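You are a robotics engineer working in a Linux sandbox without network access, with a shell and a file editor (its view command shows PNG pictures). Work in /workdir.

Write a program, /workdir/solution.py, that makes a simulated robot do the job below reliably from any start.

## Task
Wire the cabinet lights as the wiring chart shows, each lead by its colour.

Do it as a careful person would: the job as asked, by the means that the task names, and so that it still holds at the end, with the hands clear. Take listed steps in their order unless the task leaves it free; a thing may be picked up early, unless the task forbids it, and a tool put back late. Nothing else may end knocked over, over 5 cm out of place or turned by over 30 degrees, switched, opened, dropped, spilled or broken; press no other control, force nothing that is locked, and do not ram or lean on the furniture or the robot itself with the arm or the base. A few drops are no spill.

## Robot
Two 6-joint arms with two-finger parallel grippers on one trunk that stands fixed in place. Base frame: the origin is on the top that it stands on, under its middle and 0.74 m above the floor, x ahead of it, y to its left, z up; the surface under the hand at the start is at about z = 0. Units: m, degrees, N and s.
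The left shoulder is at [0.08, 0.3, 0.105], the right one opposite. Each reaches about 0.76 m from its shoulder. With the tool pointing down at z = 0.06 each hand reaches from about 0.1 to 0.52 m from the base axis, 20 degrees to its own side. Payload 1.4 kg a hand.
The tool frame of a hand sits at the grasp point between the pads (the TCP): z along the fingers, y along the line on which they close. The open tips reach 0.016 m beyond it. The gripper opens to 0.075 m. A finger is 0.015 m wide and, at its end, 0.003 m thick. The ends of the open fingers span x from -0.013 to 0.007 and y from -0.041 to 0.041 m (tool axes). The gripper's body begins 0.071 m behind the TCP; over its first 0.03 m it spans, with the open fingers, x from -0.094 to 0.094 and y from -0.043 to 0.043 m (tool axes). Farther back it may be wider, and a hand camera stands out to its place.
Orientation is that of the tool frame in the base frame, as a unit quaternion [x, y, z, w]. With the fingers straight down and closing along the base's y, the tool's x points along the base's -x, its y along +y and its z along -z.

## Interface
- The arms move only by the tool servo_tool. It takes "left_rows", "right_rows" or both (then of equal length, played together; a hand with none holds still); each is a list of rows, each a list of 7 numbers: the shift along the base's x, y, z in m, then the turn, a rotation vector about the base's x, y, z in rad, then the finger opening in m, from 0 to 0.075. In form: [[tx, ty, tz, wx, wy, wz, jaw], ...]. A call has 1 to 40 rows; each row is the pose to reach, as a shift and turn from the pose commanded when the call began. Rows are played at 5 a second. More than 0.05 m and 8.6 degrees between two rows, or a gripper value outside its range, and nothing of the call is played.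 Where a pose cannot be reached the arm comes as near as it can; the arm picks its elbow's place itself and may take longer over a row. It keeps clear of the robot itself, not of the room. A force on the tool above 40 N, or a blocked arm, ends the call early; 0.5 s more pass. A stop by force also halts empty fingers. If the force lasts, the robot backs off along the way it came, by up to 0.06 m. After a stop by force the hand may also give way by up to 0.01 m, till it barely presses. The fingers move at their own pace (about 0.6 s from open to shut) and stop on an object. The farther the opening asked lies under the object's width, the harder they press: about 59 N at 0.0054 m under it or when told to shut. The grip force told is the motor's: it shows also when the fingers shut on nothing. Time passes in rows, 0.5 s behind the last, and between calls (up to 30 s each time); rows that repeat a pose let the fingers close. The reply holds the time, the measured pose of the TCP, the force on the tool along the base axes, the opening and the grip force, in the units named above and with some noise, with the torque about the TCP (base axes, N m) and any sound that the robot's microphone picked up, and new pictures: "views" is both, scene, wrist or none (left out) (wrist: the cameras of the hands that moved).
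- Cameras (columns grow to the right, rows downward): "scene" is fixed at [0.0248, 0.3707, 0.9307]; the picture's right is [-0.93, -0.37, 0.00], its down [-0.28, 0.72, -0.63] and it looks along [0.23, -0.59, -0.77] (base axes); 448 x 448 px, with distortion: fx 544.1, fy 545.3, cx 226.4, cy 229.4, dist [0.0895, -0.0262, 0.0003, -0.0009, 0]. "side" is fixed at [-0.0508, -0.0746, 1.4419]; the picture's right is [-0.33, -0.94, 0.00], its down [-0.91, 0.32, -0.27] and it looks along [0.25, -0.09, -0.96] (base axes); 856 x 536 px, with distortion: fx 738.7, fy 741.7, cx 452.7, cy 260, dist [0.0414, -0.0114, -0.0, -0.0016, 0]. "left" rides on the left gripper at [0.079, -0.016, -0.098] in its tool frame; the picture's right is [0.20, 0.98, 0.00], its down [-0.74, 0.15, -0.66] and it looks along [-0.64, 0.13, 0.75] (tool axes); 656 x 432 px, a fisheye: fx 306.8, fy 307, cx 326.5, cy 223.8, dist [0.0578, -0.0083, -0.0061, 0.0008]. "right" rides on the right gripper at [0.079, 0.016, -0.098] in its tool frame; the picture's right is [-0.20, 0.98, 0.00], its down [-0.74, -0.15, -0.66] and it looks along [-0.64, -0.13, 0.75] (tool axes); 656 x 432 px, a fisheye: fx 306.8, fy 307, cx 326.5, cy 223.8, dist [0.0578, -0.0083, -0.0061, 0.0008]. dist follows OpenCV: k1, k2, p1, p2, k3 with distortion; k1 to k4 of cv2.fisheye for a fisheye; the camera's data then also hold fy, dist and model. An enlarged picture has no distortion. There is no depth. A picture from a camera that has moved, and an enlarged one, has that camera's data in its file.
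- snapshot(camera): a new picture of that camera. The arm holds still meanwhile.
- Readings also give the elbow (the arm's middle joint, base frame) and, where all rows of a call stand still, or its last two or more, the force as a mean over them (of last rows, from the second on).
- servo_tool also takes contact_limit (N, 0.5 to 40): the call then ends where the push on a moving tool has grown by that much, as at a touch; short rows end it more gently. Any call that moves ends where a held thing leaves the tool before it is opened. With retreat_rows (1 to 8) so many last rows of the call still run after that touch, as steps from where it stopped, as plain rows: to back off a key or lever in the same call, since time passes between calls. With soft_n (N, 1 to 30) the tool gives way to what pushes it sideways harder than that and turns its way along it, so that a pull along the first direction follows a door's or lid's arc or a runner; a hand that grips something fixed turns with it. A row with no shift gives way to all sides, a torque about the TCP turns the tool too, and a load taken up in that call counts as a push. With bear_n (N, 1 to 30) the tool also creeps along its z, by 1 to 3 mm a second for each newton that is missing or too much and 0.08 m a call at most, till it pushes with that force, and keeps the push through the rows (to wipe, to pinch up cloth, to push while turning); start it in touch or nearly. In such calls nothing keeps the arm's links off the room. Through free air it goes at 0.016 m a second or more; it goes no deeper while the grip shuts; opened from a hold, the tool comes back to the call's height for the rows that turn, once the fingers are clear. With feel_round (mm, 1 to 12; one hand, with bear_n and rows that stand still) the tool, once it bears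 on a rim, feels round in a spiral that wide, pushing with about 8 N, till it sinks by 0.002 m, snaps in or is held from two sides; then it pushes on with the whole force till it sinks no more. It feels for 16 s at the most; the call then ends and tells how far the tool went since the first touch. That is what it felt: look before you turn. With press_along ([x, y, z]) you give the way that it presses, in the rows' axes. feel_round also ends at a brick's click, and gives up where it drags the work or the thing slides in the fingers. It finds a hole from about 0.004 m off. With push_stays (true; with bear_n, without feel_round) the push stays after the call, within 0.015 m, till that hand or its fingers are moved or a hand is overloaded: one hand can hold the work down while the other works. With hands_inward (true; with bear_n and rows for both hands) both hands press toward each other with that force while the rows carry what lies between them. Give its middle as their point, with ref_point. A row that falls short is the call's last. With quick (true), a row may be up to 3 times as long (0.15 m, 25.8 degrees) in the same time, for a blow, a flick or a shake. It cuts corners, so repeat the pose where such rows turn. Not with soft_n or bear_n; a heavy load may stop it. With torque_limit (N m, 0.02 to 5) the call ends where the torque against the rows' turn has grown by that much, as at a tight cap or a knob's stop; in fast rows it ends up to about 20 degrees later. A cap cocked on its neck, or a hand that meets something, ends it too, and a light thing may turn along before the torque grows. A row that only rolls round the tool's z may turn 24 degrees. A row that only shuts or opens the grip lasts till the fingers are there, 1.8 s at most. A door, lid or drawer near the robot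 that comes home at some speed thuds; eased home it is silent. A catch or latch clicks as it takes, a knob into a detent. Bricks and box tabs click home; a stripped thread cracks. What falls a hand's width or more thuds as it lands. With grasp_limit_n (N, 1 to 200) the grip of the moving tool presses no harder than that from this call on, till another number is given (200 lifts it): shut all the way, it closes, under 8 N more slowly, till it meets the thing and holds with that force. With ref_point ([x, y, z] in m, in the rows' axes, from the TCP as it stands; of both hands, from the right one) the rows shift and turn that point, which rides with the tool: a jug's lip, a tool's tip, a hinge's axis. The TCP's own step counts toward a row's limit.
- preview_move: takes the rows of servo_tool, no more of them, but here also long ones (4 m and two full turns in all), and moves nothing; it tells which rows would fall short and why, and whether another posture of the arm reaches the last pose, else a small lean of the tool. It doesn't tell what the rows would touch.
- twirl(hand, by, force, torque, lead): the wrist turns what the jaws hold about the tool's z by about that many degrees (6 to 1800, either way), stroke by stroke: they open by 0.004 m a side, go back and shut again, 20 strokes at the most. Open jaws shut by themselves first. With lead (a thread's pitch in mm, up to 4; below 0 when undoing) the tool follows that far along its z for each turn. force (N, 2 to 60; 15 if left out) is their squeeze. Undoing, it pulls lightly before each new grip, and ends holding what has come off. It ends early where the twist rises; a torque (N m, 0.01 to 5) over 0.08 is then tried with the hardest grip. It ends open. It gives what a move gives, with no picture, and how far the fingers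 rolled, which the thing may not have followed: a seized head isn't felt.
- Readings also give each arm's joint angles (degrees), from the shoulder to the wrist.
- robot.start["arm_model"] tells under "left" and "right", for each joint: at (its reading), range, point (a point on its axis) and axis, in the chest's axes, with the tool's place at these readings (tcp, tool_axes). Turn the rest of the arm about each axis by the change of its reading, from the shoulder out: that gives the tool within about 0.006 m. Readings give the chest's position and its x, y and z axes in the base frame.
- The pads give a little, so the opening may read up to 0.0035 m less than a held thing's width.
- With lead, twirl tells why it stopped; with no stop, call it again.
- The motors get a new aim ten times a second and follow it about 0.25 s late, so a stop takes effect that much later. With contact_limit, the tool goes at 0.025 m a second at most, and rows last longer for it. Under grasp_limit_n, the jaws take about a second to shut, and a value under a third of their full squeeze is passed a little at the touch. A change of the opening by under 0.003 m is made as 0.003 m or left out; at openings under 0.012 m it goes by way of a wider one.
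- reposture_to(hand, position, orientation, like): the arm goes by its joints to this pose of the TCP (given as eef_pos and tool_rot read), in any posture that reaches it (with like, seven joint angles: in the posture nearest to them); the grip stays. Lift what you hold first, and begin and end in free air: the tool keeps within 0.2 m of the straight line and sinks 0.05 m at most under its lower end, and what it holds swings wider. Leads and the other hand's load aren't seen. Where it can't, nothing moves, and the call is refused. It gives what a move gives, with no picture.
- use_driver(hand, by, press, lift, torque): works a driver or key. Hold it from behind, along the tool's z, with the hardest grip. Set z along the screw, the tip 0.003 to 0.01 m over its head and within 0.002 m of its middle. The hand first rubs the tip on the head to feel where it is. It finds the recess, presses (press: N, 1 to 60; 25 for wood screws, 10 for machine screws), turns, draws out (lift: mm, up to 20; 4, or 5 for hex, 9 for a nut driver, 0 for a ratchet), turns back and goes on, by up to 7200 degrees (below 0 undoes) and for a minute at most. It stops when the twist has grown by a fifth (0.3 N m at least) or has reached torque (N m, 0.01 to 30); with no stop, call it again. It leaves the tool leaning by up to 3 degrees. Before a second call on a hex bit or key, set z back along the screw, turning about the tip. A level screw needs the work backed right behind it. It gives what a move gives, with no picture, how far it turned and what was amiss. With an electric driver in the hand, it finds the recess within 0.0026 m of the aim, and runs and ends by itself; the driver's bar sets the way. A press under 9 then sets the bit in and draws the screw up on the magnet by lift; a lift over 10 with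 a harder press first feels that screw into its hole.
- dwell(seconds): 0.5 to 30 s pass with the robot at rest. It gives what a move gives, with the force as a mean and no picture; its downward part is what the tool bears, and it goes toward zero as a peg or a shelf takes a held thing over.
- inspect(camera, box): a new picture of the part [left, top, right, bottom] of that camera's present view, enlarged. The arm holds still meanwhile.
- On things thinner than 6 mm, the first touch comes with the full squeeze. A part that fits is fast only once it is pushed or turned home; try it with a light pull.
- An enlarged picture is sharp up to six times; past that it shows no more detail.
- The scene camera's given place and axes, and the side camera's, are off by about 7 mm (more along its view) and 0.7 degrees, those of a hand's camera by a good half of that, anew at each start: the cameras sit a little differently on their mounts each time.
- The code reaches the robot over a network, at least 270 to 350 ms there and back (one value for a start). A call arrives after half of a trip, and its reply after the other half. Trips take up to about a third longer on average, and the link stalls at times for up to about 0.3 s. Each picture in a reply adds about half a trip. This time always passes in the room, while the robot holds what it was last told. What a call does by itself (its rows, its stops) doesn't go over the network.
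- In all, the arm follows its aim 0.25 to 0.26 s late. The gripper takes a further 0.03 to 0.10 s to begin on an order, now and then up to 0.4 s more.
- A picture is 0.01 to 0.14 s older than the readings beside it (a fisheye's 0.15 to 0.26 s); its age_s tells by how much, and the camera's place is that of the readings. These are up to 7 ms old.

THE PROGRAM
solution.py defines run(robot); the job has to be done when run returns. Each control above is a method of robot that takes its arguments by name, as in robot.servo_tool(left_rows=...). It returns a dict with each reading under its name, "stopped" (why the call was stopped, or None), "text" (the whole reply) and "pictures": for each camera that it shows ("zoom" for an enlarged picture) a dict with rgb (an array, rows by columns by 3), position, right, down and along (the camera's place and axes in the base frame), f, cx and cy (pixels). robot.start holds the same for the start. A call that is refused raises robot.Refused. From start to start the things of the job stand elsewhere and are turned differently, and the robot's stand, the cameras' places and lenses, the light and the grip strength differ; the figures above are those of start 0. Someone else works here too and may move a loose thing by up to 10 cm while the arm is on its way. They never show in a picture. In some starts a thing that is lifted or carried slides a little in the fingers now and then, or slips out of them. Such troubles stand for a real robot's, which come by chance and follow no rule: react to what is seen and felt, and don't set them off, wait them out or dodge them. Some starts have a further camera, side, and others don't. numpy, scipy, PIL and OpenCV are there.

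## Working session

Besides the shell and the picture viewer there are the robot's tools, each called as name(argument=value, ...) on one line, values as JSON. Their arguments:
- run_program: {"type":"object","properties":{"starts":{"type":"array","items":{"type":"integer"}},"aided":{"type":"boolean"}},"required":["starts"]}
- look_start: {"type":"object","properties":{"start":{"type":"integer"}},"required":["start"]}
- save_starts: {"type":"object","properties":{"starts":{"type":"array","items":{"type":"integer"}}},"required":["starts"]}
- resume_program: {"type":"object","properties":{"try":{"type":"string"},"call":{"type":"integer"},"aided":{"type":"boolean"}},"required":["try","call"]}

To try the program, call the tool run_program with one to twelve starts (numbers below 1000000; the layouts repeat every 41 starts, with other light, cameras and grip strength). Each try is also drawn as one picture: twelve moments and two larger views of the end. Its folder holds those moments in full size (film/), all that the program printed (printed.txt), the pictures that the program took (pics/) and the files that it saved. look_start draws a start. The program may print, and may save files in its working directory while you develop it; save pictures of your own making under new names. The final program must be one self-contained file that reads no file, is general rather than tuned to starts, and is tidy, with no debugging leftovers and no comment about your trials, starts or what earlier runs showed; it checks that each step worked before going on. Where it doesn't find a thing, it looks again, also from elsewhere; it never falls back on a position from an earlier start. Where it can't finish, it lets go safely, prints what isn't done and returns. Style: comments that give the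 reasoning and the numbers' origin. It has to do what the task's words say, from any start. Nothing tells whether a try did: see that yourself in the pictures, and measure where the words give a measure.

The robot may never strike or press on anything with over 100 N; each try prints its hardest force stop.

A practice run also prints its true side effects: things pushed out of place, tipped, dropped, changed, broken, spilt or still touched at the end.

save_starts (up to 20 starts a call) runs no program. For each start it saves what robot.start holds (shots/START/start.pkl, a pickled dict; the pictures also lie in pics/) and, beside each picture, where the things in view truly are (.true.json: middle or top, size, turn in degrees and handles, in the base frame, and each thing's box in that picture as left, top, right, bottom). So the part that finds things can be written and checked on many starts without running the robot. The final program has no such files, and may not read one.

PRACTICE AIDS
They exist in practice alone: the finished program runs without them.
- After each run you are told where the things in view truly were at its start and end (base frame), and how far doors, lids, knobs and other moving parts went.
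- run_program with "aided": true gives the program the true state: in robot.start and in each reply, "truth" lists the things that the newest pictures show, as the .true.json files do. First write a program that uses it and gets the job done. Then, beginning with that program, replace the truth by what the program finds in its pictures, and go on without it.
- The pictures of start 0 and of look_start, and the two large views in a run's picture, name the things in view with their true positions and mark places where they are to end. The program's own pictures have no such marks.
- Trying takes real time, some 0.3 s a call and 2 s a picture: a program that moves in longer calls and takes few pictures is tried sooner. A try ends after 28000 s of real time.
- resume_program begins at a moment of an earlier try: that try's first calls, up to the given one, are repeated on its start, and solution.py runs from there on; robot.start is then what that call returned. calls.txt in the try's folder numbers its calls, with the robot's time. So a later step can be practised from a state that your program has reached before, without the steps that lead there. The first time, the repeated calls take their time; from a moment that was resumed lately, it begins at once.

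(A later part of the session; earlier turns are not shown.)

```bash
cd /workdir && cat parts/p2b*.py parts/p3*.py parts/p5*.py
```

```text
# ---------------------------------------------------------------------------
# Fitting a thing's outline to pictures
# ---------------------------------------------------------------------------
# The camera's pose is given, and corrected, in the frame of the thing.

EDGE_FULL = 0.15  # a rise of the logarithm over 1.5 px that counts as a clear edge


def pixel_motion(picture, points, pivot):
    """How the points' pixels move as the camera shifts and turns about the pivot: n x 2 x 6."""
    pixels = picture.project(points)
    steps = [-1e-5 * axis for axis in np.eye(3)] + [-1e-5 * np.cross(axis, points - pivot) for axis in np.eye(3)]
    return np.stack([(picture.project(points + step) - pixels) / 1e-5 for step in steps], -1)


def outline_guesses(model, picture, pivot, prior, random):
    """A few camera corrections that lay the model's outline on edges, searched over the prior's whole range."""
    points, along, out, contrast = model.outline(picture)
    if len(points) < 20:
        return []
    pixels, _, normal = normals(picture, points, along, out)
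    motion = pixel_motion(picture, points, pivot)
    root = np.linalg.cholesky(prior)
    reach = np.median(np.linalg.norm(motion @ root, axis=(1, 2)))
    guesses, width = np.zeros((1, 6)), 1.3
    for blur in [b for b in (7, 4.5, 3, 2) if b < reach]:
        trials = guesses[random.integers(len(guesses), size=2500)] + width * random.normal(size=(2500, 6))
        moved = (pixels + np.einsum("nij,kj->kni", motion @ root, trials)).astype(np.float32)
        rise = 0
        for channel, image in enumerate((picture.light, picture.blue)):
            smooth = cv2.GaussianBlur(image, (0, 0), blur)
            for axis in (0, 1):
                slope = cv2.Sobel(smooth, cv2.CV_32F, 1 - axis, axis, scale=blur / 8) * picture.usable
                rise = rise + cv2.remap(slope, moved, None, cv2.INTER_NEAREST) * contrast[:, channel] * normal[:, axis]
        score = np.tanh(rise / 0.2).sum(1) - 0.5 * dot(trials, trials)
        guesses, width = trials[np.argsort(-score)[:40]], min(0.6 * width, blur / reach)
    return [root @ guess for guess in guesses[:40:10]]


def settle_outline(model, pictures, start, pivot, prior, step, reaches):
    """Refines a camera correction on the nearest edges; gives it, its spread and the outline's agreement."""
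    stiffness = np.linalg.inv(prior)
    for reach in reaches:
        rows, misses, weights, expected = [], [], [], 0
        for picture in pictures:
            picture.pose = start.moved(step, pivot)
            points, along, out, contrast = model.outline(picture)
            if not len(points):
                continue
            pixels, tangent, normal = normals(picture, points, along, out)
            scale = 1 if picture.fisheye else 2  # an enlarged picture's edges are wider
            offsets = np.arange(-reach * scale, reach * scale + 0.1, 0.5)
            offset, height = peaks(contrast[:, :1] * slopes(picture.light, pixels, tangent, normal, offsets)
                                   + contrast[:, 1:] * slopes(picture.blue, pixels, tangent, normal, offsets), offsets)
            rows.append(np.einsum("ni,nij->nj", normal, pixel_motion(picture, points, pivot)) / scale)
            misses.append(offset / scale)
            weights.append(np.where(height > 0.25 * EDGE_FULL, np.minimum(height / EDGE_FULL, 1), 0))
            expected += len(points)
        if expected < 20:
            return step, prior, 0.0
        rows, misses, weights = map(np.concatenate, (rows, misses, weights))
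        change, noise = np.zeros(6), max(0.3 * reach, 0.6)
        for _ in range(6):
            trust = weights / (noise ** 2 + 3 * (misses - rows @ change) ** 2)
            information = rows.T @ (rows * trust[:, None]) + stiffness
            change = np.linalg.solve(information, rows.T @ (trust * misses) - stiffness @ step)
        step = step + change
    agreement = (weights * (np.abs(misses - rows @ change) < 0.8)).sum() / expected
    return step, np.linalg.inv(information), agreement


def fit_outline(model, pictures, start, pivot, prior):
    """The correction of the camera's pose that the model in its pictures asks for; searched in the first."""
    for picture in pictures:
        picture.pose = start
    guesses = outline_guesses(model, pictures[0], pivot, prior, np.random.default_rng(0))
    fits = [settle_outline(model, pictures[:1], start, pivot, prior, guess, (6, 4, 3, 2))
            for guess in [np.zeros(6)] + [guess for guess in guesses if guess.any()]]
    step = max(fits, key=lambda fit: fit[2] - 0.002 * fit[0] @ np.linalg.solve(prior, fit[0]))[0]
    return settle_outline(model, pictures, start, pivot, prior, step, (3, 2, 1.5))

# ---------------------------------------------------------------------------
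# The rail
# ---------------------------------------------------------------------------
# Its frame: the origin is on the table under the middle of the row of sockets, x goes into the
# sockets, y to the left, z up. The sizes (mm) come from fitting this model to hand pictures of it.

BOARD_FRONT, BOARD_BACK, BOARD_END, BOARD_TOP = 2.3, 100.4, 430, 15.2
UNIT_TOP, SOCKET_HEIGHT, SOCKET_RADIUS = 43.3, 29.5, 2.8
# left end, right end, depth, rounding, finish
UNITS = [(410, 340.2, 70.5, 2.3, "metal"), (300, 150, 56, 3.3, "white"), (109.4, 9.6, 56, 3.3, "dark"),
         (-30.4, -229.6, 56.2, 2.3, "metal"), (-270, -399.5, 56.2, 2.3, "metal")]
DIFFUSERS = [(-38.2, -221.8), (-277.8, -391.9)]  # the bars' white strips: x from 24 to 50.2
SOCKETS = {"SPOT IN": 375, "DRIVER A": 264.5, "DRIVER B": 184.4, "DIMMER IN": 85.5, "DIMMER OUT": 33.6,
           "LONG BAR IN": -60.3, "LONG BAR LINK": -200, "SHORT BAR IN": -335}
# How lightness and blueness rise on crossing an outline outward.
CONTRASTS = {"board": (-0.5, 1.0), "metal": (1.0, -1.0), "dark": (1.0, 0.0), "bright": (-1.0, 0.0)}


def socket_place(name):
    return np.array([0, SOCKETS[name], SOCKET_HEIGHT]) * MM


class RailModel:
    """Points on the edges of the rail that can show as outlines."""

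    def __init__(self):
        rows = []

        def edge(start, end, faces, kind, rounding=0.0, gap=5.0):
            start, end = np.array(start, float), np.array(end, float)
            count = max(2, round(np.linalg.norm(end - start) / gap))
            for share in (np.arange(count) + 0.5) / count:
                rows.append([*(start + share * (end - start)), *unit(end - start), *faces[0], *faces[1],
                             rounding, *CONTRASTS[kind]])

        def circle(middle, radius, axis, count, kind):
            for angle in np.arange(count) * 2 * np.pi / count:
                out = rot(axis * angle) @ Y
                rows.append([*(middle + radius * out), *np.cross(axis, out), *out, *out, 0, *CONTRASTS[kind]])

        front, back, end, top = BOARD_FRONT, BOARD_BACK, BOARD_END, BOARD_TOP
        edge((front, end, 0), (front, -end, 0), (-X, -Z), "board", gap=7)
        edge((back, end, top), (back, -end, top), (X, Z), "board", gap=10)
        for side in (1, -1):
            edge((front, side * end, top), (back, side * end, top), (side * Y, Z), "board")
            edge((front, side * end, 0), (back, side * end, 0), (side * Y, -Z), "board")
            edge((front, side * end, 0), (front, side * end, top), (side * Y, -X), "board", gap=3)
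        for left, right, depth, r, finish in UNITS:
            if finish == "white":  # too like the board to give an outline
                continue
            left, right, near, far, low, high = left - r, right + r, 0.7 + r, depth - r, 15.7 + r, UNIT_TOP - r
            edge((near, left, low), (near, right, low), (-X, -Z), finish, r)
            edge((far, left, high), (far, right, high), (X, Z), finish, r)
            for y, out in ((left, Y), (right, -Y)):
                edge((near, y, low), (near, y, high), (out, -X), finish, r, gap=3)
                edge((far, y, low), (far, y, high), (out, X), finish, r)
                edge((near, y, high), (far, y, high), (out, Z), finish, r)
                edge((near, y, low), (far, y, low), (out, -Z), finish, r)
        for left, right in DIFFUSERS:
            for x, out in ((24, -X), (50.2, X)):
                edge((x, left, 44.6), (x, right, 44.6), (out, out), "bright")
            for y, out in ((left, Y), (right, -Y)):
                edge((24, y, 44.6), (50.2, y, 44.6), (out, out), "bright", gap=4)
        circle(np.array([44.1, SOCKETS["SPOT IN"], 44.6]), 21.1, Z, 28, "bright")  # the spot's lens
        for y in SOCKETS.values():
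            circle(np.array([0, y, SOCKET_HEIGHT]), SOCKET_RADIUS, X, 12, "dark")
        rows = np.array(rows)
        self.points, self.along = rows[:, :3] * MM, rows[:, 3:6]
        self.faces, self.rounding, self.contrast = (rows[:, 6:9], rows[:, 9:12]), rows[:, 12:13] * MM, rows[:, 13:]

    def outline(self, picture):
        """The outline points that the picture should show: places, directions, outward normals, contrasts."""
        eye = picture.pose.t
        out = unit(np.cross(self.along, self.points - eye))
        out *= np.sign(dot(out, self.faces[0] + self.faces[1]))[:, None]
        points = self.points + self.rounding * out
        shown = (dot(out, self.faces[0]) > -0.02) & (dot(out, self.faces[1]) > -0.02)
        shown &= (np.linalg.norm(points - eye, axis=1) < 0.45) & picture.sees(picture.project(points))
        for left, right, depth, _, _ in UNITS:  # hidden behind a unit, taken a little smaller for its rounding
            box = np.array([[1.8, right + 1.3, BOARD_TOP], [depth - 1.3, left - 1.3, UNIT_TOP - 1.3]]) * MM
            cuts = (box[:, None] - points) / (eye - points + 1e-12)
            enter, leave = cuts.min(0).max(1), cuts.max(0).min(1)
            shown &= ~((leave > enter) & (enter > 0.03))
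        return points[shown], self.along[shown], out[shown], self.contrast[shown]


RAIL = RailModel()


def mat_blueness(picture):
    """The mat is the one large blue thing; this is its blueness under the camera's colour cast."""
    blue = picture.blue[(picture.usable > 0) & (picture.blue > 0.1)]
    return float(np.median(blue)) if len(blue) > 500 else 0.4


def search_rail(pictures):
    """The rail's rough x, y and turn in the base frame, from pictures placed in that frame, best first.

    The pictures are laid flat at the units' half height and matched, at every turn, with a pale
    board that has a dark dimmer on it and mat before it and at its ends.
    """
    cell = 5 * MM
    xs, ys = np.arange(0.0, 0.9, cell), np.arange(-0.9, 0.9, cell)
    ground = np.stack(np.broadcast_arrays(xs[:, None], ys[None], 0.03), -1)
    mat, pale, dark = np.zeros((3, len(xs), len(ys)), np.float32)
    for picture in pictures:
        pixels = picture.project(ground)
        seen = picture.sees(pixels) & (np.linalg.norm(ground - picture.pose.t, axis=-1) < 0.5)
        level = mat_blueness(picture)
        blue = sample(picture.blue, pixels) - level
        light = sample(picture.light, pixels) - np.median(picture.light[picture.blue > level - 0.1])
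        plain = seen & (blue < -0.2) & (blue > -0.8)
        mat += seen * np.where(blue > -0.2, 1, -1)
        pale += seen * np.where(plain & (light > -0.5), 1, -1)
        dark += seen * np.where(plain & (light < -0.5), 1, -0.3)
    found = []
    offsets = np.stack(np.broadcast_arrays(np.arange(-95, 96)[:, None], np.arange(-95, 96)[None], 0), -1) * cell
    for turn in np.arange(-60, 61, 3) * DEG:
        x, y = np.moveaxis(offsets @ rot(Z * turn) / MM, -1, 0)[:2]
        dimmer = (x > 0) & (x < 60) & (y > UNITS[2][1]) & (y < UNITS[2][0])
        board = (x > 0) & (x < BOARD_BACK) & (np.abs(y) < BOARD_END)
        around = (x > -50) & (x < BOARD_BACK) & (np.abs(y) < BOARD_END + 40) & ~board
        score = sum(cv2.filter2D(layer, -1, weight.astype(np.float32), borderType=cv2.BORDER_CONSTANT)
                    for layer, weight in ((mat, around), (pale, 0.5 * (board & ~dimmer)), (dark, 2.0 * dimmer)))
        i, j = np.unravel_index(score.argmax(), score.shape)
        found.append((score[i, j], xs[i], ys[j], turn))
    return [np.array(place[1:]) for place in sorted(found, reverse=True)]



# ---------------------------------------------------------------------------
# The chart
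# ---------------------------------------------------------------------------
# It leans behind the middle of the rail and shows the units in their order, at a little under
# half their size. From each drawn socket a lead hangs straight down for 9 cm, in its colour.

CHART_LEADS = np.array([0.215, 0, 0.107])  # about the middle of those straight parts
CHART_UP = rot(Y * 32 * DEG) @ Z


def read_chart(picture):
    """The colour of the lead at each socket, or None if the picture does not show them all."""
    ys = np.arange(-300, 301)
    pixels = picture.project(CHART_LEADS + (ys[:, None, None] * Y + np.arange(-22, 19)[:, None] * CHART_UP) * MM)
    seen = picture.sees(pixels)
    light, blue = ((sample(image, pixels) * seen).sum(1) / (seen.sum(1) + 1e-6) for image in (picture.light, picture.blue))
    clear = minimum_filter1d(seen.sum(1), 23) >= 8
    # A lead is 7 mm wide; 11 mm to either side of its middle there is bare paper.
    lighter, redder = (clear * (uniform_filter1d(line, 3) - (np.roll(line, 11) + np.roll(line, -11)) / 2)
                       for line in (light, -blue))
    flat = np.abs(np.roll(light, 11) - np.roll(light, -11)) < 0.15
    stripes = np.maximum(np.tanh((-lighter - 0.2) / 0.5), np.tanh(lighter / 0.15)) * flat
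    # The chart's place is known to a few centimetres only: try shifts, scales and perspectives.
    drawn = np.array(list(SOCKETS.values()))
    shift, scale, bend = (axis.reshape(-1, 1) for axis in np.meshgrid(
        np.arange(-70, 71), np.arange(0.42, 0.55, 0.003), np.arange(-14, 15, 2)))
    places = np.round(shift + scale * drawn + bend * (drawn / 375) ** 2).astype(int) - ys[0]
    best = places[stripes[places].sum(1).argmax()]
    wiring = {}
    for socket, place in zip(SOCKETS, best):
        # Against the paper, in logarithms: red is 0.7 redder, black 1.2 darker, grey 0.5 darker, white 0.1 lighter.
        wiring[socket] = ("red" if redder[place] > 0.4 else "black" if lighter[place] < -0.75 else
                          "grey" if lighter[place] < -0.27 else "white" if lighter[place] > 0.02 else None)
    print("  chart", np.round(lighter[best], 2), np.round(redder[best], 2), best + ys[0])  #D
    return wiring if all(list(wiring.values()).count(colour) == 2 for colour in COLOURS) else None
```

```bash
cd /workdir && cat parts/p4*.py parts/p7*.py
```

```text
# ---------------------------------------------------------------------------
# The plugs
# ---------------------------------------------------------------------------
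# A plug's frame: the origin is the middle of the body's front face, x runs out along the barrel.

COLOURS = ("black", "grey", "red", "white")
PLUG_RADIUS, BODY_LENGTH, BARREL_LENGTH, CABLE_RADIUS = 6 * MM, 26 * MM, 10 * MM, 2.5 * MM
LEAD_LENGTH = 0.33
ON_PLUG, NEAR_PLUG = 8, 11  # frames of a trace: along the plug, and on to where the cable sags when it is lifted
PLUG_TIP, PLUG_MIDDLE, PLUG_NECK = X * BARREL_LENGTH, -X * BODY_LENGTH / 2, -X * 40 * MM


def lathe(profile):
    """Points on the rings of a turned solid; the profile lists x and radius in mm."""
    angles = np.arange(32) * np.pi / 16
    return np.array([(x, r * np.cos(a), r * np.sin(a)) for x, r in profile for a in angles]) * MM


class PlugModel:
    """The outline of a plug of one colour against the mat, or with no colour against whatever lies behind it."""

    BODY = lathe([(0.2, 5.2), (-0.2, 5.8), (-1, 6.1), (-25.4, 6.1), (-26.2, 5.8), (-26.6, 5.2)])
    SLEEVE = lathe([(-26.6, 4.1), (-36, 2.9)])
    BARREL = lathe([(0, 2.75), (8.6, 2.75), (9.6, 2.3), (10, 1.6)])
    CABLE = lathe([(-35, 2.6), (-50, 4.5)])  # where it may be: it only hides
    # Every plug is less blue than the mat; black and white ones differ in lightness too.
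    CONTRAST = {"black": (0.7, 0.7), "grey": (0.0, 3.0), "red": (0.0, 0.7), "white": (-0.7, 1.2)}

    def __init__(self, colour):
        self.contrast = self.CONTRAST.get(colour)

    def outline(self, picture):
        parts = self.BODY, self.SLEEVE, self.BARREL, self.CABLE
        pixels = [picture.project(part).astype(np.float32) for part in parts]
        hulls = [cv2.convexHull(part, returnPoints=False)[:, 0] for part in pixels]
        points, along, out = [], [], []
        for k in (0, 1):
            corners = parts[k][hulls[k]]
            corners = np.r_[corners, corners[:1]]
            way = np.r_[0, np.cumsum(np.linalg.norm(np.diff(picture.project(corners), axis=0), axis=1))]
            marks = np.linspace(0, way[-1], 90 if k == 0 else 40, endpoint=False)
            before, here, after = (np.stack([np.interp(marks + d, way[:-1], corners[:-1, i], period=way[-1])
                                             for i in range(3)], -1) for d in (-way[-1] / 200, 0, way[-1] / 200))
            free = picture.sees(picture.project(here))
            for other in set(range(4)) - {k}:
                hull = pixels[other][hulls[other]]
                free &= [cv2.pointPolygonTest(hull, pixel.tolist(), True) < -1 for pixel in picture.project(here)]
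            side = unit(np.cross(after - before, here - picture.pose.t))
            points.append(here[free])
            along.append(unit(after - before)[free])
            out.append((side * np.sign(dot(side, here - parts[k].mean(0)))[:, None])[free])
        points, along, out = map(np.concatenate, (points, along, out))
        if self.contrast:
            return points, along, out, np.tile(self.contrast, (len(points), 1))
        outside, inside = (picture.project(points + offset * MM * out) for offset in (1.5, -1.5))
        rise = np.stack([sample(image, outside) - sample(image, inside) for image in (picture.light, picture.blue)], -1)
        return points, along, out, unit(rise * [1, 2]) * [1, 2]


PLUG_THERE = 0.28  # the outline agrees by 0.35 to 1 with a plug, and by less than 0.15 with bare mat


def fit_plug(colour, pictures, plug, spread, pivot=PLUG_MIDDLE):
    """A plug's pose, refined within this spread (shift and turn in its own axes), and the outline's agreement."""
    camera = pictures[0].pose
    start = plug.inverse() @ camera
    step, _, agreement = fit_outline(PlugModel(colour), pictures, start, pivot, np.diag(np.square(spread)))
    for picture in pictures:
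        picture.pose = camera
    return camera @ start.moved(step, pivot).inverse(), agreement


def ramp(values, low, high):
    return np.clip((values - low) / (high - low), 0, 1)


def zone(xs, ys):
    """A grid of points on the table, from millimetres."""
    return np.array([(x, y, 0) for x in xs for y in ys]) * MM


class TableView:
    """A picture laid flat on the table before the rail, a millimetre a cell, and sorted by colour."""

    RANGE = 320  # cells from the camera's foot
    # Strips along a plug, counted from the middle of its body: on it, and just clear of it.
    BODY, BESIDE = zone(range(-10, 11, 4), (3.2, 4.2)), zone(range(-14, 15, 4), (10,))
    SLEEVE, CABLE, NECK = zone((-22, -19, -16), (-2, 0, 2)), zone(range(-41, -26, 3), (0,)), zone((-31, -27, -23), (6,))

    def __init__(self, picture):
        self.eye = eye = picture.pose.t
        self.corner = np.round(eye[:2] / MM) - self.RANGE
        cells = np.moveaxis(np.indices((2 * self.RANGE,) * 2), 0, -1)
        places = np.dstack([(cells + self.corner) * MM, np.full(cells.shape[:2], PLUG_RADIUS)])
        pixels = picture.project(places).astype(np.float32)
        light, blue, usable = (cv2.remap(image, pixels, None, cv2.INTER_LINEAR)
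                               for image in (picture.light, picture.blue, picture.usable))
        ground = eye + (places - eye) * eye[2] / (eye[2] - PLUG_RADIUS)
        on_board = ground[..., 0] > 0
        steep = np.linalg.norm(places - eye, axis=-1) < 2.1 * eye[2]  # flatter views smear a plug too much
        seen = (usable > 0) & ~on_board & steep
        self.seen = seen.astype(np.float32)

        # The mat's own look, which light and shade change from place to place, is a wide
        # mean over what is most like it.
        mat = seen & (blue > (np.percentile(blue[seen], 70) if seen.any() else 0) - 0.15)
        for _ in range(3):
            share = cv2.blur(mat.astype(np.float32), (51, 51)) + 0.02
            mat_light, mat_blue = ((cv2.blur(image * mat, (51, 51)) + 0.02 * (image * mat).sum() / max(mat.sum(), 1))
                                   / share for image in (light, blue))
            lighter, greyer = light - mat_light, mat_blue - blue
            mat = seen & (np.abs(lighter) < 0.25) & (greyer < 0.07)

        # Against the mat, in logarithms: black is 0.9 darker, white 0.55 lighter, grey as light as the
        # mat; these three are 0.1 to 0.3 less blue, and red 1.2. The limits lie about half way.
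        red = ramp(greyer, 0.45, 0.8)
        black, white = ramp(-lighter, 0.4, 0.7) * (1 - red), ramp(lighter, 0.15, 0.35) * (1 - red)
        fringes = cv2.dilate(np.maximum(red, np.maximum(black, white)), np.ones((3, 3)))
        tint = 1.3 * cv2.GaussianBlur(red * self.seen, (0, 0), 2.2)  # the cameras smear red onto the mat beside it
        grey = ramp(greyer - tint, 0.04, 0.12) * (1 - fringes)
        self.maps = {name: (layer * self.seen).astype(np.float32)
                     for name, layer in zip(COLOURS, (black, grey, red, white))}
        self.covered = np.max(list(self.maps.values()), 0)
        self.plugs = {colour: self.find_plugs(colour) for colour in COLOURS}

    def read(self, layer, points):
        return sample(layer, (points[..., :2] / MM - self.corner)[..., ::-1])

    def shows(self, plug):
        """Whether the view takes in all of a plug that lies there, and the mat round it."""
        return self.read(self.seen, plug(zone((-45, -20, 0), (-12, 12)))).min() > 0.5

    def slant(self, point):
        """How flat the line of sight to a point on the table is: 1 from straight above, 2 at 60 degrees."""
        return np.linalg.norm(point - self.eye) / self.eye[2]

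    def beside(self, frame, radius, reach):
        """The covered share of the strips on both sides of a round thing that lies along a frame's x."""
        sight = frame.inverse()(self.eye)
        edge = radius * np.hypot(1, sight[1] / sight[2]) + 3.5 * MM  # seen aslant it is wider, and blurred
        ys = np.linspace(edge, max(reach, edge + 3 * MM), 4) / MM
        points = frame(zone(range(-12, 13, 2), np.r_[ys, -ys]))
        seen = self.read(self.seen, points).mean()
        return self.read(self.covered, points).mean() / max(seen, 0.01), seen

    def shares(self, frame, xs, ys):
        """The share of each colour in a patch (mm) of a frame."""
        return {colour: self.read(layer, frame(zone(xs, ys))).mean() for colour, layer in self.maps.items()}

    def match(self, layer, wide, middles, headings):
        """How much like a plug the layer is at each of these places and headings: 1 at best."""
        view = np.r_[middles.mean(0), PLUG_RADIUS] - self.eye
        axis = np.c_[np.cos(headings), np.sin(headings), 0 * headings]
        across = unit(np.cross(axis, view))
        across = across - view * across[:, 2:] / view[2]  # a round thing seen aslant lies wider on the table

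        def mean(image, strip):
            offsets = strip[:, :1] * axis[:, None, :2] + strip[:, 1:2] * across[:, None, :2]
            return self.read(image, middles[:, None, None] + offsets).mean(-1)

        def sides(image, strip):
            return np.array([mean(image, strip * [1, side, 1]) for side in (-1, 1)])

        tail, head = mean(wide, self.CABLE), mean(wide, -self.CABLE)
        unseen = 1 - sides(self.seen, self.BESIDE).min(0)
        return (0.7 * sides(layer, self.BODY).min(0) + 0.2 * tail - 0.3 * head - 0.2 * unseen
                + 0.1 * (mean(layer, self.SLEEVE) - mean(layer, -self.SLEEVE))
                - 0.4 * sides(layer, self.BESIDE).max(0) - 0.3 * sides(layer, self.NECK).mean(0))

    def find_plugs(self, colour):
        """The loose plugs of a colour, best first."""
        layer = self.maps[colour]
        wide = cv2.dilate(layer, np.ones((3, 3)))  # a cable may bend away a little
        thick = cv2.GaussianBlur(layer, (0, 0), 4.5)
        grid, found = zone(range(-3, 4), range(-3, 4))[:, :2], []
        for _ in range(10):
            cell = np.array(np.unravel_index(thick.argmax(), thick.shape))
            if thick[tuple(cell)] < 0.5:
                break
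            cv2.circle(thick, cell[::-1].tolist(), 18, 0, -1)
            middle, heading = (cell + self.corner) * MM, 0.0
            for gap, turns in ((2.0, np.arange(0, 360, 12)), (0.7, np.arange(-9, 10, 3))):
                middles, headings = middle + gap * grid, heading + turns * DEG
                scores = self.match(layer, wide, middles, headings)
                i, j = np.unravel_index(scores.argmax(), scores.shape)
                middle, heading = middles[i], headings[j]
            plug = lying(middle, heading)
            if scores[i, j] > 0.45 and plug(PLUG_TIP)[0] < 6 * MM:  # else it reaches into the board: a socket has it
                found.append(Sighting(colour, float(scores[i, j]), plug, self))
        return distinct(sorted(found, key=lambda sighting: -sighting.score))

    def trace(self, colour, plug):
        """Frames on the table along a plug and its cable, 5 mm apart, with x toward the plug's tip."""
        frames = [at_height(plug, 0).shifted(-back * MM * plug.R[:, 0]) for back in range(3, 39, 5)]
        point, heading = frames[-1].t, heading_of(plug)
        turns, ahead = np.arange(-24, 25, 4) * DEG, np.arange(2.5, 21, 2.5)[:, None, None] * MM
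        for _ in range(40):
            ways = -np.c_[np.cos(heading + turns), np.sin(heading + turns), 0 * turns]
            along = self.read(self.maps[colour], point + ahead * ways)
            scores = np.maximum(along[:4].mean(0), 0.8 * along[4:].mean(0)) - 0.2 * np.abs(turns)  # on past a crossing
            if scores.max() < 0.3:
                break
            point, heading = point + 5 * MM * ways[scores.argmax()], heading + turns[scores.argmax()]
            frames.append(Pose(point, rot(Z * heading)))
        return frames

    def crossings(self, colour, frames, wary=True):
        """Where other leads lie over a traced one, as (the frame's index, their colour).

        Such a lead leaves a gap in this one's colour. To the wary, one that shows on both sides
        of the plug or just behind it counts as well: there a miss costs more than a false alarm.
        """
        found = []
        for k, frame in enumerate(frames):
            def patch(xs, ys):
                return frame(zone(xs, ys)).reshape(len(xs), len(ys), 3)

            line, edge = patch(range(-2, 3), (-1.5, 0, 1.5)), np.interp(k, (4, 7), (10, 6.5))
            gap = (self.read(self.maps[colour], line).max(1) < 0.4) & (self.read(self.seen, line).min() > 0.5) & (k > 0)
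            for other in COLOURS:
                sides = [self.read(self.maps[other], patch(range(-8, 9), side * (edge + np.arange(3)))).mean(1).max() > 0.5
                         for side in (-1, 1)]
                beside = any(sides) or (colour, other) == ("red", "grey")  # which is lost in the red's smear
                if other != colour and (gap.any() and beside or wary and k <= NEAR_PLUG and all(sides)):
                    found.append((k, other))
        return found


Sighting = namedtuple("Sighting", "colour score pose view")


def lying(middle, heading):
    """The pose of a plug on the table."""
    R = rot(Z * heading)
    return Pose(np.r_[middle[:2], PLUG_RADIUS] - R @ PLUG_MIDDLE, R)


def at_height(pose, height):
    return Pose([*pose.t[:2], height], pose.R)


def overlap(plug, other):
    """Whether two plugs would lie in each other."""
    line = np.outer(np.linspace(-30 * MM, 0, 7), X)
    return np.linalg.norm(plug(line)[:, None] - other(line), axis=-1).min() < 8 * MM


def distinct(sightings):
    """The first sighting of each plug."""
    return [one for k, one in enumerate(sightings) if not any(overlap(one.pose, other.pose) for other in sightings[:k])]


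# ---------------------------------------------------------------------------
# Grips
# ---------------------------------------------------------------------------

JAWS = 0.028, 0.021  # 8 mm clear on each side of a plug, or 4.5 mm where there is less room
CARRY_HEIGHT = 0.07  # of a plug; the units and the plugs in them end at 0.045
# A leaning hand reaches farther and keeps its broad fingers off the units; an upright one sees the plug better.
LEANS = np.array([22, 30, 16, 36]) * DEG
FINGER_WIDTH, FINGER_SLOPE, GRIP_DEPTH = 13 * MM, 42 * DEG, 5 * MM  # the tips end 1 mm above the mat
CAMERA_PLACE = np.array([0.079, 0, -0.098])
GRIPPER_BODY = np.array([(x, y, z) for x in (-94, 94) for y in (-43, 43) for z in (-71, -101)]) * MM


def plugging_grip(lean):
    """The tool in the plug's frame: as far forward as leaves the fingers 2.5 mm off the unit at the end."""
    rise = (UNIT_TOP - SOCKET_HEIGHT) * MM + GRIP_DEPTH - FINGER_WIDTH * np.sin(lean)
    corner = -2.5 * MM - FINGER_WIDTH * np.cos(lean) - rise * np.tan(FINGER_SLOPE - lean)
    R = tool_axes(0, lean)
    return Pose(corner * X - GRIP_DEPTH * Z - R @ FINGER_TIP, R)


def pinching_grip(lean, turn):
    """The tool in a frame on the table, facing along its x (turn 0) or against it, with the tips at the mat."""
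    R = tool_axes(turn, lean)
    middle = R @ (FINGER_TIP - FINGER_WIDTH / 2 * X)
    return Pose((0.5 * MM + FINGER_WIDTH / 2 * abs(np.sin(lean))) * Z - middle, R)


def centred(grip):
    """The grip that closing fingers make of this one: they push the plug to their middle and square it."""
    R = rot(Z * -np.arctan(np.tan(heading_of(grip)))) @ grip.R
    return Pose(grip(FINGER_TIP) * [1, 0, 1] - R @ FINGER_TIP, R)


def seated(socket, gap=0.0):
    """A plug's pose at a socket, this far out."""
    return Pose(socket_place(socket) - gap * X, np.eye(3))


def over_mat(socket, grip):
    """Where to hold a plug before its socket so that the hand's camera sees all of it against the mat."""
    sight = PLUG_TIP - grip(CAMERA_PLACE)
    return seated(socket, SOCKET_HEIGHT * MM * sight[0] / -sight[2] + 0.025)


def hand_points(opening):
    """Points all over the fingers and the gripper's body, in the tool's frame."""
    fingers = [(part + Y * opening / 2) * [1, side, 1] for part in FINGER_PARTS for side in (-1, 1)]
    return np.concatenate([filled(part, 9) for part in fingers + [GRIPPER_BODY]])


def on_rail(points, margin):
    """Whether any of the points is that near to the rail, which is taken as one block."""
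    x, y, z = points.T
    return np.any((x > -margin) & (np.abs(y) < BOARD_END * MM + margin) & (z < UNIT_TOP * MM + margin))


def under_plug(points, socket):
    """Whether any of the points is in or under a plug in this socket, or the stiff first inch of its cable."""
    x, y, z = (points - socket_place(socket)).T
    return np.any((x > -0.06) & (np.abs(y) < PLUG_RADIUS + 3 * MM) & (z < PLUG_RADIUS + 3 * MM))


PLUG_SHAPE = np.r_[PlugModel.BARREL[::8], PlugModel.BODY[::4], PlugModel.SLEEVE[::4]]
```

```bash
cd /workdir && cat parts/p6*.py
```

```text
# ---------------------------------------------------------------------------
# Moving and looking
# ---------------------------------------------------------------------------

FULL_SQUEEZE = 200  # N, which lifts the limit
LIGHT_SQUEEZE = 10  # holds a lead, but lets it slide before it pulls a plug out, and wedges nothing


class Setback(Exception):
    """A step that did not work. The job lets go, takes stock and goes on."""


def joint_turns(jacobian, step):
    """The joint turns that make a small step of the tool."""
    weight = np.array([1, 1, 1, 0.2, 0.2, 0.2])
    jacobian = weight[:, None] * jacobian
    return np.linalg.solve(jacobian.T @ jacobian + 1e-6 * np.eye(6), jacobian.T @ (weight * step))


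class Arm:
    """One arm. Poses given to it and by it are true ones in the rail's frame."""

    # Each joint is a spring with friction. The stiffness (N m/rad) is the read torque over the
    # joint's lag; the slack is a little less than the lag that it keeps at the end of a free move.
    STIFFNESS = np.array([240, 240, 240, 20, 10, 10])
    SLACK = np.array([0.05, 0.23, 0.2, 0.5, 0.42, 0.47]) * DEG
    DEAD = np.array([0.05, 0.36, 0.08]) * DEG  # what the stiff joints lose of a small step when they turn back

    def __init__(self, robot, calibration, hand, sounds):
        self.robot, self.calibration, self.hand = robot, calibration, hand
        self.sounds = sounds  # counts of what has been heard, kept for both arms together
        self.chain = calibration.chains[hand]
        self.note(robot.start)
        self.aim = self.read  # the pose last commanded, from which rows count
        self.jaw, self.squeeze = self.opening, FULL_SQUEEZE
        self.play = np.zeros(6)  # what the last look showed beyond the calibration

    def call(self, control, **arguments):
        try:
            reply = getattr(self.robot, control)(**arguments)
        except self.robot.Refused as refusal:
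            raise Setback(f"the robot refused a step: {refusal}") from refusal
        self.sounds.update({word: str(reply.get("heard")).count(word) for word in ("snap", "pop")})
        extra = [l for l in reply["text"].split("\n") if not l.startswith(("time", "left_", "right_", "left j", "right j", "chest", "stops so"))]  #D
        if extra and (control == "servo_tool" or reply.get("heard")): print("  text", self.robot.n, " | ".join(extra)[:200])  #D
        return reply

    def note(self, reply):
        self.read = read_pose(reply, self.hand)
        self.angles = np.array(reply[self.hand + "_joint angles"])[Chain.JOINTS] * DEG
        self.opening = reply[self.hand + "_grip_width"]
        self.force = np.linalg.norm(reply[self.hand + "_wrist_force"])

    def pose(self):
        return self.calibration.true_pose(self.hand, self.read, self.angles)[0].moved(self.play)

    def shoulder(self):
        return self.calibration.rail().inverse()(self.chain.points[0])

    def reaches(self, *targets, spare=4 * DEG):
        """Whether the poses are in reach, with every joint that far from its stops."""
        angles = None
        for target in targets:
            _, angles, reached = self.calibration.reading_for(self.hand, target, angles)
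            if not reached or min((angles - self.chain.low).min(), (self.chain.high - angles).min()) < spare:
                return False
        return True

    def stays_clear(self, *targets):
        """Whether the robot would go through these poses: it also knows where it is in its own way."""
        goals = [self.calibration.reading_for(self.hand, target)[0] for target in targets]
        rows = [[*map(float, self.aim.step_to(goal)), self.jaw] for goal in goals]
        text = self.call("preview_move", **{self.hand + "_rows": rows})["text"]
        if "every row is in reach" not in text: print("  preview", self.robot.n, text[:160].replace("\n", " "))  #D
        return "every row is in reach" in text

    def play_rows(self, steps):
        """Plays steps (shift and turn from the commanded pose, base frame) as rows. False if one fell short."""
        reply = self.call("servo_tool", grasp_limit_n=self.squeeze,
                          **{self.hand + "_rows": [[*map(float, step), self.jaw] for step in steps]})
        self.note(reply)
        short = "out of reach" in reply["text"]
        self.aim = self.read if reply["stopped"] or short else self.aim.moved(steps[-1])
        if reply["stopped"]:
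            raise Setback(f"the {self.hand} arm was {reply['stopped']}")
        return not short

    def lag(self):
        """How far each joint is behind its command."""
        return joint_turns(self.chain.forward(self.angles)[2], self.read.step_to(self.aim))

    def mend_aim(self, lag):
        """The commanded pose is never told, and counting steps drifts; but in free air it is within the slack."""
        self.aim = self.read.moved(self.chain.forward(self.angles)[2] @ np.clip(lag, -self.SLACK, self.SLACK))

    def move(self, *targets, pace=0.035):
        """Goes through the poses in free air, on straight lines; pace is m a row."""
        goals, angles = [], self.angles
        for target in targets:
            goal, angles, _ = self.calibration.reading_for(self.hand, target, angles)
            goals.append(goal)
        self.play = np.zeros(6)
        for _ in range(2):
            poses = self.path(goals, pace)
            while poses:
                steps = [self.aim.step_to(pose) for pose in poses[:40]]
                far = [i for i, step in enumerate(steps) if np.linalg.norm(step[3:]) > 2.5]  # no half turn in one call
                steps = steps[:far[0]] if far else steps
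                poses = poses[len(steps):] if self.play_rows(steps) else []
            goals, miss = goals[-1:], self.read.step_to(goals[-1])
            there = np.linalg.norm(miss[:3]) < 7 * MM and np.linalg.norm(miss[3:]) < 3 * DEG  # twice the slack
            if not there: print("  missed", self.robot.n, mm(miss[:3]), dg(miss[3:]), self.force)  #D
            if not there and self.force > 8:  # more than friction: a lead has caught, and must not be pulled
                self.play_rows(np.outer(np.linspace(0.1, 1, 10), self.aim.step_to(self.read)))
                break
            self.mend_aim(self.lag())
            if there:
                return
        raise Setback(f"the {self.hand} arm did not get there")

    def path(self, goals, pace):
        """Readings along the way to these readings, easing into and out of each leg."""
        poses, last, angles = [], self.aim, self.angles
        for goal in goals:
            # The heading turns the way that the wrist allows: never past the robot's own shoulder.
            before, after = self.facing(last), self.facing(goal)
            tilt = rotvec(rot(Z * (before - after)) @ goal.R @ last.R.T)
            turn = abs(after - before) + np.linalg.norm(tilt)
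            rows = int(np.ceil(1.25 * max(np.linalg.norm(goal.t - last.t) / pace, turn / (6 * DEG)) + 0.5))
            for share in np.arange(1, rows + 1) / rows:
                share -= 0.25 * np.sin(2 * np.pi * share) / (2 * np.pi)
                R = rot(Z * (after - before) * share) @ rot(tilt * share) @ last.R
                pose = Pose(last.t + share * (goal.t - last.t), R)
                angles, reached = self.chain.solve(pose, angles, spare=1.5 * DEG)
                poses.append(pose if reached else Pose(pose.t, self.chain.forward(angles)[0].R))  # leans as it must
            last = goal
        return poses + [last] * 2  # rows at rest, so that a picture taken next is not of the way there

    def facing(self, read):
        """A reading's heading, within half a turn of the way from the shoulder to it."""
        outward = np.arctan2(*(read.t - self.chain.points[0])[1::-1])
        return outward + wrap(heading_of(read) - outward)

    def guide(self, target, push=np.zeros(3), point=np.zeros(3), rows=2):
        """Goes to a near pose while pushing (N) with a point of the tool.

        Each joint is told to go past its goal by its slack and by what it will yield under the
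        push. Pushing by a plain shift would instead bend the soft wrist back and tilt the hand.
        """
        rail = self.calibration.rail().R
        tool, _, jacobian = self.chain.forward(self.angles)
        load = jacobian.T @ np.r_[rail @ push, np.cross(tool.R @ point, rail @ push)]
        step = (self.pose().step_to(target).reshape(2, 3) @ rail.T).ravel()
        beyond = np.clip(3 * joint_turns(jacobian, step), -self.SLACK, self.SLACK) + load / self.STIFFNESS
        end = self.aim.step_to(self.read.moved(step + jacobian @ beyond))
        rows = int(max(rows, np.linalg.norm(end[:3]) / 0.01, np.linalg.norm(end[3:]) / 0.07))
        self.play_rows([end * min(row / rows, 1) for row in range(1, rows + 3)])

    def nudge(self, shift, point):
        """Shifts a point of the tool a little, slowly, by the three stiff joints alone."""
        tool, _, jacobian = self.chain.forward(self.angles)
        motion = jacobian[:3, :3] + np.cross(jacobian[3:, :3].T, tool.R @ point).T
        turns = np.r_[np.linalg.solve(motion, self.calibration.rail().R @ shift), 0, 0, 0]
        before, lag = self.read, self.lag()
        turns[:3] += np.clip(3 * turns[:3], -self.DEAD, self.DEAD) * (turns[:3] * lag[:3] < 0)
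        step = jacobian @ turns
        rows = 1 + int(np.linalg.norm(shift) / (1.5 * MM))
        self.play_rows([step * min(row / rows, 1) for row in range(1, rows + 3)])
        # A joint that has turned stands at the far end of its slack.
        turned = joint_turns(jacobian, before.step_to(self.read)) * (turns != 0)
        self.mend_aim(np.where(np.abs(turned) > 0.12 * DEG, np.sign(turned), self.lag()))

    def glide(self, target, point, way, halts, within):
        """Brings a point of the tool along way to where it is at the near target; gives what is left.

        A joint that turns back has to cross its slack blindly. So the point only ever goes on, from
        halt to halt (mm short of the target), and what is amiss to the sides is mended on the way.
        Each step scatters by some 0.7 mm, so what counts as near (mm) grows with the steps taken.
        """
        for steps, halt in enumerate(halts):
            left = target(point) - self.pose()(point)
            print("  glide", self.robot.n, mm(left))  #D
            if np.all(np.abs(left) < (np.array(within) + 0.08 * steps) * MM):
                return left
            self.nudge(left - way * min(halt * MM, left @ way - 0.2 * MM), point)
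        print("  glide end", self.robot.n, mm(target(point) - self.pose()(point)))  #D
        return target(point) - self.pose()(point)

    def set_jaw(self, opening, squeeze=FULL_SQUEEZE):
        self.jaw, self.squeeze = opening, squeeze
        self.play_rows([np.zeros(6)])

    def take(self, about=None, size=None):
        """A new picture: the whole view, or size pixels of it round a point in the tool's frame, enlarged."""
        if about is None:
            picture = Picture(self.call("snapshot", camera=self.hand)["pictures"][self.hand])
        else:
            wide = Picture(self.robot.start["pictures"][self.hand])
            wide.pose = self.calibration.mount(self.hand)
            limit = np.array(wide.rgb.shape[1::-1]) - size / 2
            middle = np.clip(wide.project(about), size / 2, limit)
            box = [int(round(v)) for v in (*(middle - size / 2), *(middle + size / 2))]
            picture = Picture(self.call("inspect", camera=self.hand, box=box)["pictures"]["zoom"])
        self.read = picture.pose @ self.calibration.mounts[self.hand].inverse()
        picture.n = self.robot.n  #D
        return picture

    def sight(self, pictures, play):
        """Places pictures from this pose by the rail in them. Gives what the calibration can learn from, or None."""
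        calibration = self.calibration
        tool, effect = calibration.true_pose(self.hand, self.read, self.angles)
        camera = tool @ calibration.mount(self.hand)
        part = calibration.part[self.hand].start + 12
        margin = 0.015 + 12 * np.sqrt(calibration.spread[part + 1, part + 1])  # wider while the mount is unsure
        for picture in pictures:
            picture.pose = camera
            blank_out_hand(picture, tool, self.opening, margin)
        prior = effect @ calibration.spread @ effect.T + np.diag(play ** 2)
        step, posterior, agreement = fit_outline(RAIL, pictures, camera, tool.t, prior)
        # True fits agree with 0.65 to 0.95 of the outline; fits on the wrong edges stay under 0.45.
        seen = agreement > 0.5 and step @ np.linalg.solve(prior, step) < 60
        if not seen: print("  UNSEEN", self.robot.n, self.hand, round(agreement, 2), round(step @ np.linalg.solve(prior, step), 1))  #D
        for picture in pictures:
            picture.pose = camera.moved(step, tool.t) if seen else camera
        return (effect, prior, step, posterior) if seen else None

    def locate(self, *pictures):
        """Places pictures from this pose by the rail in them, and learns from it. True if the rail was seen."""
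        lesson = self.sight(pictures, self.calibration.PLAY)
        self.play = np.zeros(6)
        if lesson:
            self.calibration.learn(*lesson)
            self.play = self.pose().step_to(pictures[0].pose @ self.calibration.mount(self.hand).inverse())
        return bool(lesson)

    def pose_under_load(self):
        """The true pose, from a picture: under a push the links bend by 0.3 mm a newton, which no reading shows."""
        picture = self.take()
        if not self.sight([picture], np.array([3 * MM, 1.5 * MM, 1.5 * MM] + [0.7 * DEG] * 3)):
            raise Setback("the rail is not to be seen")
        return picture.pose @ self.calibration.mount(self.hand).inverse()
```

```bash
cd /workdir && cat parts/p8*.py
```

```text
# ---------------------------------------------------------------------------
# What is where
# ---------------------------------------------------------------------------

SURE = 0.67  # a plug in plain view scores more than this; crossed cables and shadows less
CLEAN = 0.08  # a cable across the strips beside a plug covers 0.1 to 0.3 of them


class Bench:
    """The arms, and what their cameras have shown of the sockets and of the table."""

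    def __init__(self, robot):
        self.robot = robot
        self.calibration = Calibration(robot.start)
        self.sounds = Counter()
        self.arms = [Arm(robot, self.calibration, hand, self.sounds) for hand in HANDS]
        self.working = list(self.arms)  # the arms that are not parked
        self.unchecked = list(self.arms)  # the arms whose camera has not yet been set by its fingertips
        self.rail_found = False
        self.wiring = None  # socket: colour
        self.filled = set()  # the sockets that were seen to hold their plug
        self.views = []  # of the table, since anything on it was last moved
        self.looked_at = []  # the spots of those views
        self.sightings = []  # of loose plugs; older ones stay until their place is seen again
        self.failures = []  # the sightings with which a step went wrong

    def prepare(self):
        """Finds the rail, looks along it, and reads the chart."""
        if not self.rail_found:
            self.find_rail()
            self.rail_found = True
        for y in (0.33, 0.11, -0.11, -0.33):
            self.look_at((-0.14, y))
        self.read_chart()

    def find_rail(self):
        """Places the rail by the hands' first pictures, or else by new ones from higher up."""
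        for height in (None, 0.2, 0.26):
            pictures = []
            for arm in self.arms:
                if height:
                    arm.move(self.calibration.rail().inverse()
                             @ Pose([0.35, 0.7 * arm.chain.points[0][1], height], tool_axes(0, 10 * DEG)))
                pictures.append(arm.take() if height else Picture(self.robot.start["pictures"][arm.hand]))
                blank_out_hand(pictures[-1], arm.read, arm.opening, 0.04)
            for place in search_rail(pictures)[:3]:
                self.calibration.state[:3] = place
                if any([arm.locate(picture) for arm, picture in zip(self.arms, pictures)]):
                    return
        raise Setback("the rail is not to be found")

    def read_chart(self):
        """Reads the wiring off the chart, from wherever a hand's camera sees it past the fingers."""
        for y, lean in product((0, 0.1, -0.1, 0.2, -0.2), np.array([50, 40, 60]) * DEG):
            R = tool_axes(-np.arctan2(y, 0.43), lean)
            # The fingertips show 32 degrees off the tool's axis; they are to stand over the drawn leads.
            eye = np.array([CHART_LEADS[0] - 0.43, y, 0.185 + 0.43 / np.tan(lean + 32 * DEG)])
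            arm = self.bring(Pose(eye - R @ CAMERA_PLACE, R), eye)
            if arm:
                picture = arm.take()
                picture.pose = arm.pose() @ self.calibration.mount(arm.hand)
                blank_out_hand(picture, arm.pose(), arm.opening, 0.03)
                note(self, "chart", arm, [picture])  #D
                self.wiring = read_chart(picture)
                if self.wiring:
                    return
        raise Setback("the chart is not to be read")

    def park(self, arm):
        side = np.sign(arm.chain.points[0][1])
        rest = Pose([0.3, 0.34 * side, 0.17], tool_axes(10 * DEG * side, 5 * DEG))
        arm.move(self.calibration.rail().inverse() @ rest)

    def use(self, arm):
        """Gets the other arm out of this one's way."""
        for other in self.working:
            if other is not arm:
                self.park(other)
        self.working = [arm]

    def nearest_arms(self, point):
        """The arms by their distance from a point; the one at work is worth 5 cm."""
        return sorted(self.arms, key=lambda arm: np.linalg.norm(arm.shoulder() - point) - 0.05 * (arm in self.working))

    def bring(self, pose, spot, arms=None):
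        """Brings an open hand to a pose for a look, of the arms nearest to a spot; gives that arm, or None."""
        for arm in arms or self.nearest_arms(spot):
            if arm.reaches(pose, spare=2 * DEG):
                self.use(arm)
                if arm.stays_clear(pose):
                    arm.jaw = 0.075
                    arm.move(pose)
                    return arm
        return None

    def hover_over(self, spot):
        """Brings a hand's camera over a spot; gives that arm, or None if neither reaches."""
        spot = np.r_[spot[:2], 0]
        for height, lean, share in ((0.23, 0, 0), (0.23, 0, 0.5), (0.23, 10, 0.5), (0.2, 0, 0.5), (0.2, 10, 1),
                                    (0.2, 20, 1), (0.2, 30, 1), (0.23, -15, 1)):
            for arm in self.nearest_arms(spot):
                R = tool_axes(share * np.arctan2(*(spot - arm.shoulder())[1::-1]), lean * DEG)
                sight = R @ rot(-Y * 18 * DEG) @ Z  # the middle of what the fingers leave free of the picture
                if self.bring(Pose(spot + sight * height / sight[2] - R @ CAMERA_PLACE, R), spot, [arm]):
                    if arm in self.unchecked and self.calibration.learn_fingertips(
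                            arm.hand, arm.take(FINGER_TIP, 220), arm.opening):
                        self.unchecked.remove(arm)
                    return arm
        return None

    def look_at(self, spot):
        """Looks at the table round a spot, unless that has just been done. True if it did."""
        if any(np.linalg.norm(np.subtract(spot[:2], other)) < 0.05 for other in self.looked_at):
            return False
        self.looked_at.append(spot[:2])
        self.sightings = [old for old in self.sightings
                          if old.view in self.views or np.linalg.norm(old.pose.t[:2] - spot[:2]) > 0.05]
        arm = self.hover_over(spot)
        if arm:
            picture = arm.take()
            arm.locate(picture)
            self.add_view(picture)
            note(self, "survey", arm, [picture])  #D
        return bool(arm)

    def add_view(self, picture):
        for socket in self.filled:
            picture.blank_out(seated(socket)(PLUG_SHAPE[::2]), 0.01)
        view = TableView(picture)
        self.views.append(view)
        self.sightings = [old for old in self.sightings if old.view in self.views or not view.shows(old.pose)]
        self.sightings += [new for colour in COLOURS for new in view.plugs[colour] if self.on_mat(new.pose.t)]

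    def on_mat(self, point):
        """Whether a plug can lie there: the mat ends 18 cm beyond the board's ends, and the robot stands on it."""
        return (abs(point[1]) < BOARD_END * MM + 0.13
                and min(np.linalg.norm((arm.shoulder() - point)[:2]) for arm in self.arms) > 0.1)

    def forget_views(self):
        self.views, self.looked_at = [], []

    def sockets_of(self, colour):
        """A lead's sockets, the left one first."""
        return [socket for socket in self.wiring if self.wiring[socket] == colour]

    def open_sockets(self, colour):
        return [socket for socket in self.sockets_of(colour) if socket not in self.filled]

    def latched(self):
        """How many plugs are home by their sounds: one snaps as it latches, and pops if it is pulled out."""
        return self.sounds["snap"] - self.sounds["pop"]

    def tether(self, colour, point):
        """How far a point is from the socket in which a lead's one plug sits; 0 if none does."""
        return max([np.linalg.norm(point - socket_place(socket))
                    for socket in self.filled.intersection(self.sockets_of(colour))], default=0)

    @contextmanager
    def attempt(self, sighting, place):
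        """Keeps the books on a step that takes a plug to a place on the table, or (None) off it."""
        self.failures.append(sighting)
        yield
        self.failures.pop()
        self.sightings = [one for one in self.sightings if one.colour != sighting.colour or not overlap(one.pose, sighting.pose)]
        if place:
            self.sightings.append(sighting._replace(pose=place))

    def tries(self, sighting):
        return sum(old.colour == sighting.colour and overlap(old.pose, sighting.pose) for old in self.failures)

    def loose(self, colour, fresh=False):
        """The likeliest sightings of a lead's loose plugs, as many as there can be."""
        def merit(one):
            return (one.score - 0.1 * self.tries(one) - 0.15 * (one.view not in self.views)
                    - 0.2 * max(one.view.slant(one.pose.t) - 1.3, 0))

        found = [one for one in self.sightings if one.colour == colour and (one.view in self.views or not fresh)
                 and self.tether(colour, one.pose.t) < LEAD_LENGTH + 0.06]
        return distinct(sorted(found, key=merit, reverse=True))[:len(self.open_sockets(colour))]

    def find(self, colour):
        """A lead's loose plugs, each newly seen from above: looked for where they were, then farther and farther off."""
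        wanted, places = len(self.open_sockets(colour)), [socket_place(socket) for socket in self.sockets_of(colour)]
        known = [one.pose.t for one in self.loose(colour)] or places
        spots = [(x, y) for x in (-0.09, -0.19, -0.27) for y in np.arange(-0.54, 0.55, 0.18)]
        spots.sort(key=lambda spot: np.linalg.norm(spot - np.mean(known, 0)[:2]) + 0.5 * abs(spot[0] + 0.13))
        spots = [spot for spot in spots if self.tether(colour, np.r_[spot, 0]) < LEAD_LENGTH + 0.06]
        searched = 0
        for spot in spots:
            for _ in range(3):
                unclear = [one for one in self.loose(colour) if one.view not in self.views
                           or one.view.slant(one.pose.t) > 1.45 or one.score < SURE]
                if not any(self.look_at(one.pose(PLUG_NECK)) for one in unclear):
                    break
            found = self.loose(colour, fresh=True)
            sure = [one for one in found if one.score > SURE]
            if len(sure) == wanted or (sure and searched >= 2) or (found and searched >= 4):
                break
            searched += self.look_at(spot)
        return self.loose(colour, fresh=True)

    def clutter(self, frame, radius, jaw):
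        """How much lies where the fingers would come down on both sides of a frame, in the steepest view of it."""
        for view in sorted(self.views, key=lambda view: view.slant(frame.t)):
            share, seen = view.beside(frame, radius, jaw / 2 + 5 * MM)
            if seen > 0.7:
                return share
        return 2 * CLEAN

    def company(self, colour, frame):
        """The other leads that touch a cable at a frame or lie within a finger's breadth, in the steepest view of it."""
        view = min(self.views, key=lambda view: view.slant(frame.t) - 9 * view.read(view.seen, frame.t[None])[0])
        shares = view.shares(frame, range(-10, 11, 2), range(-14, 15))
        # A cable along the patch covers 0.15 of it; a grey haze lies round all colours.
        return [other for other in COLOURS if other != colour and shares[other] > (0.1 if other == "grey" else 0.04)]

    def crowding(self, colour, points):
        """The share of these places on the table that is covered; a lead's own cable counts half, the unseen a little."""
        seen = sum(view.read(view.seen, points) for view in self.views)
        covered = sum(view.read(view.covered, points) - 0.5 * view.read(view.maps[colour], points) for view in self.views)
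        return np.mean((covered + 0.001) / (seen + 0.01))

    def check(self, *sockets):
        """Looks from above at sockets; gives for each how far its plug stands out, or None if it is empty."""
        middle = np.mean([socket_place(socket) for socket in sockets], 0)
        for ahead in (-0.025, 0.0, -0.05):  # the fingers hide what lies more than 4 cm beyond the spot
            arm = self.hover_over(middle + ahead * X)
            if not arm:
                continue
            wide = arm.take()
            close = [arm.take(arm.pose().inverse()(seated(socket)(PLUG_MIDDLE)), 140) for socket in sockets]
            if arm.locate(wide, *close) and all(picture.sees(picture.project(seated(socket)(PlugModel.BODY))).mean() > 0.8
                                                for socket, picture in zip(sockets, close)):
                break
            print("  check hidden", self.robot.n, sockets, ahead)  #D
        else:
            raise Setback(f"{sockets[0]} is not to be seen")
        gaps = {}
        for socket, picture in zip(sockets, close):
            plug, agreement = fit_plug(None, [picture, wide], seated(socket),
                                       [3 * MM, 0.5 * MM, 0.4 * MM, 1e-4, 2 * DEG, 2 * DEG], PLUG_TIP)
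            # The outline agrees by 0.55 to 0.95 where a plug is, and by less than 0.25 where none is.
            gaps[socket] = -plug.t[0] if agreement > 0.35 else None
            (self.filled.discard if gaps[socket] is None else self.filled.add)(socket)
            print("  check", self.robot.n, socket, round(agreement, 2), mm(plug.t - socket_place(socket)), dg(rotvec(plug.R)), held_truth(self, socket))  #D
        note(self, "check", arm, [wide, *close], self.wiring[socket], plug)  #D
        self.add_view(wide)
        return gaps
```

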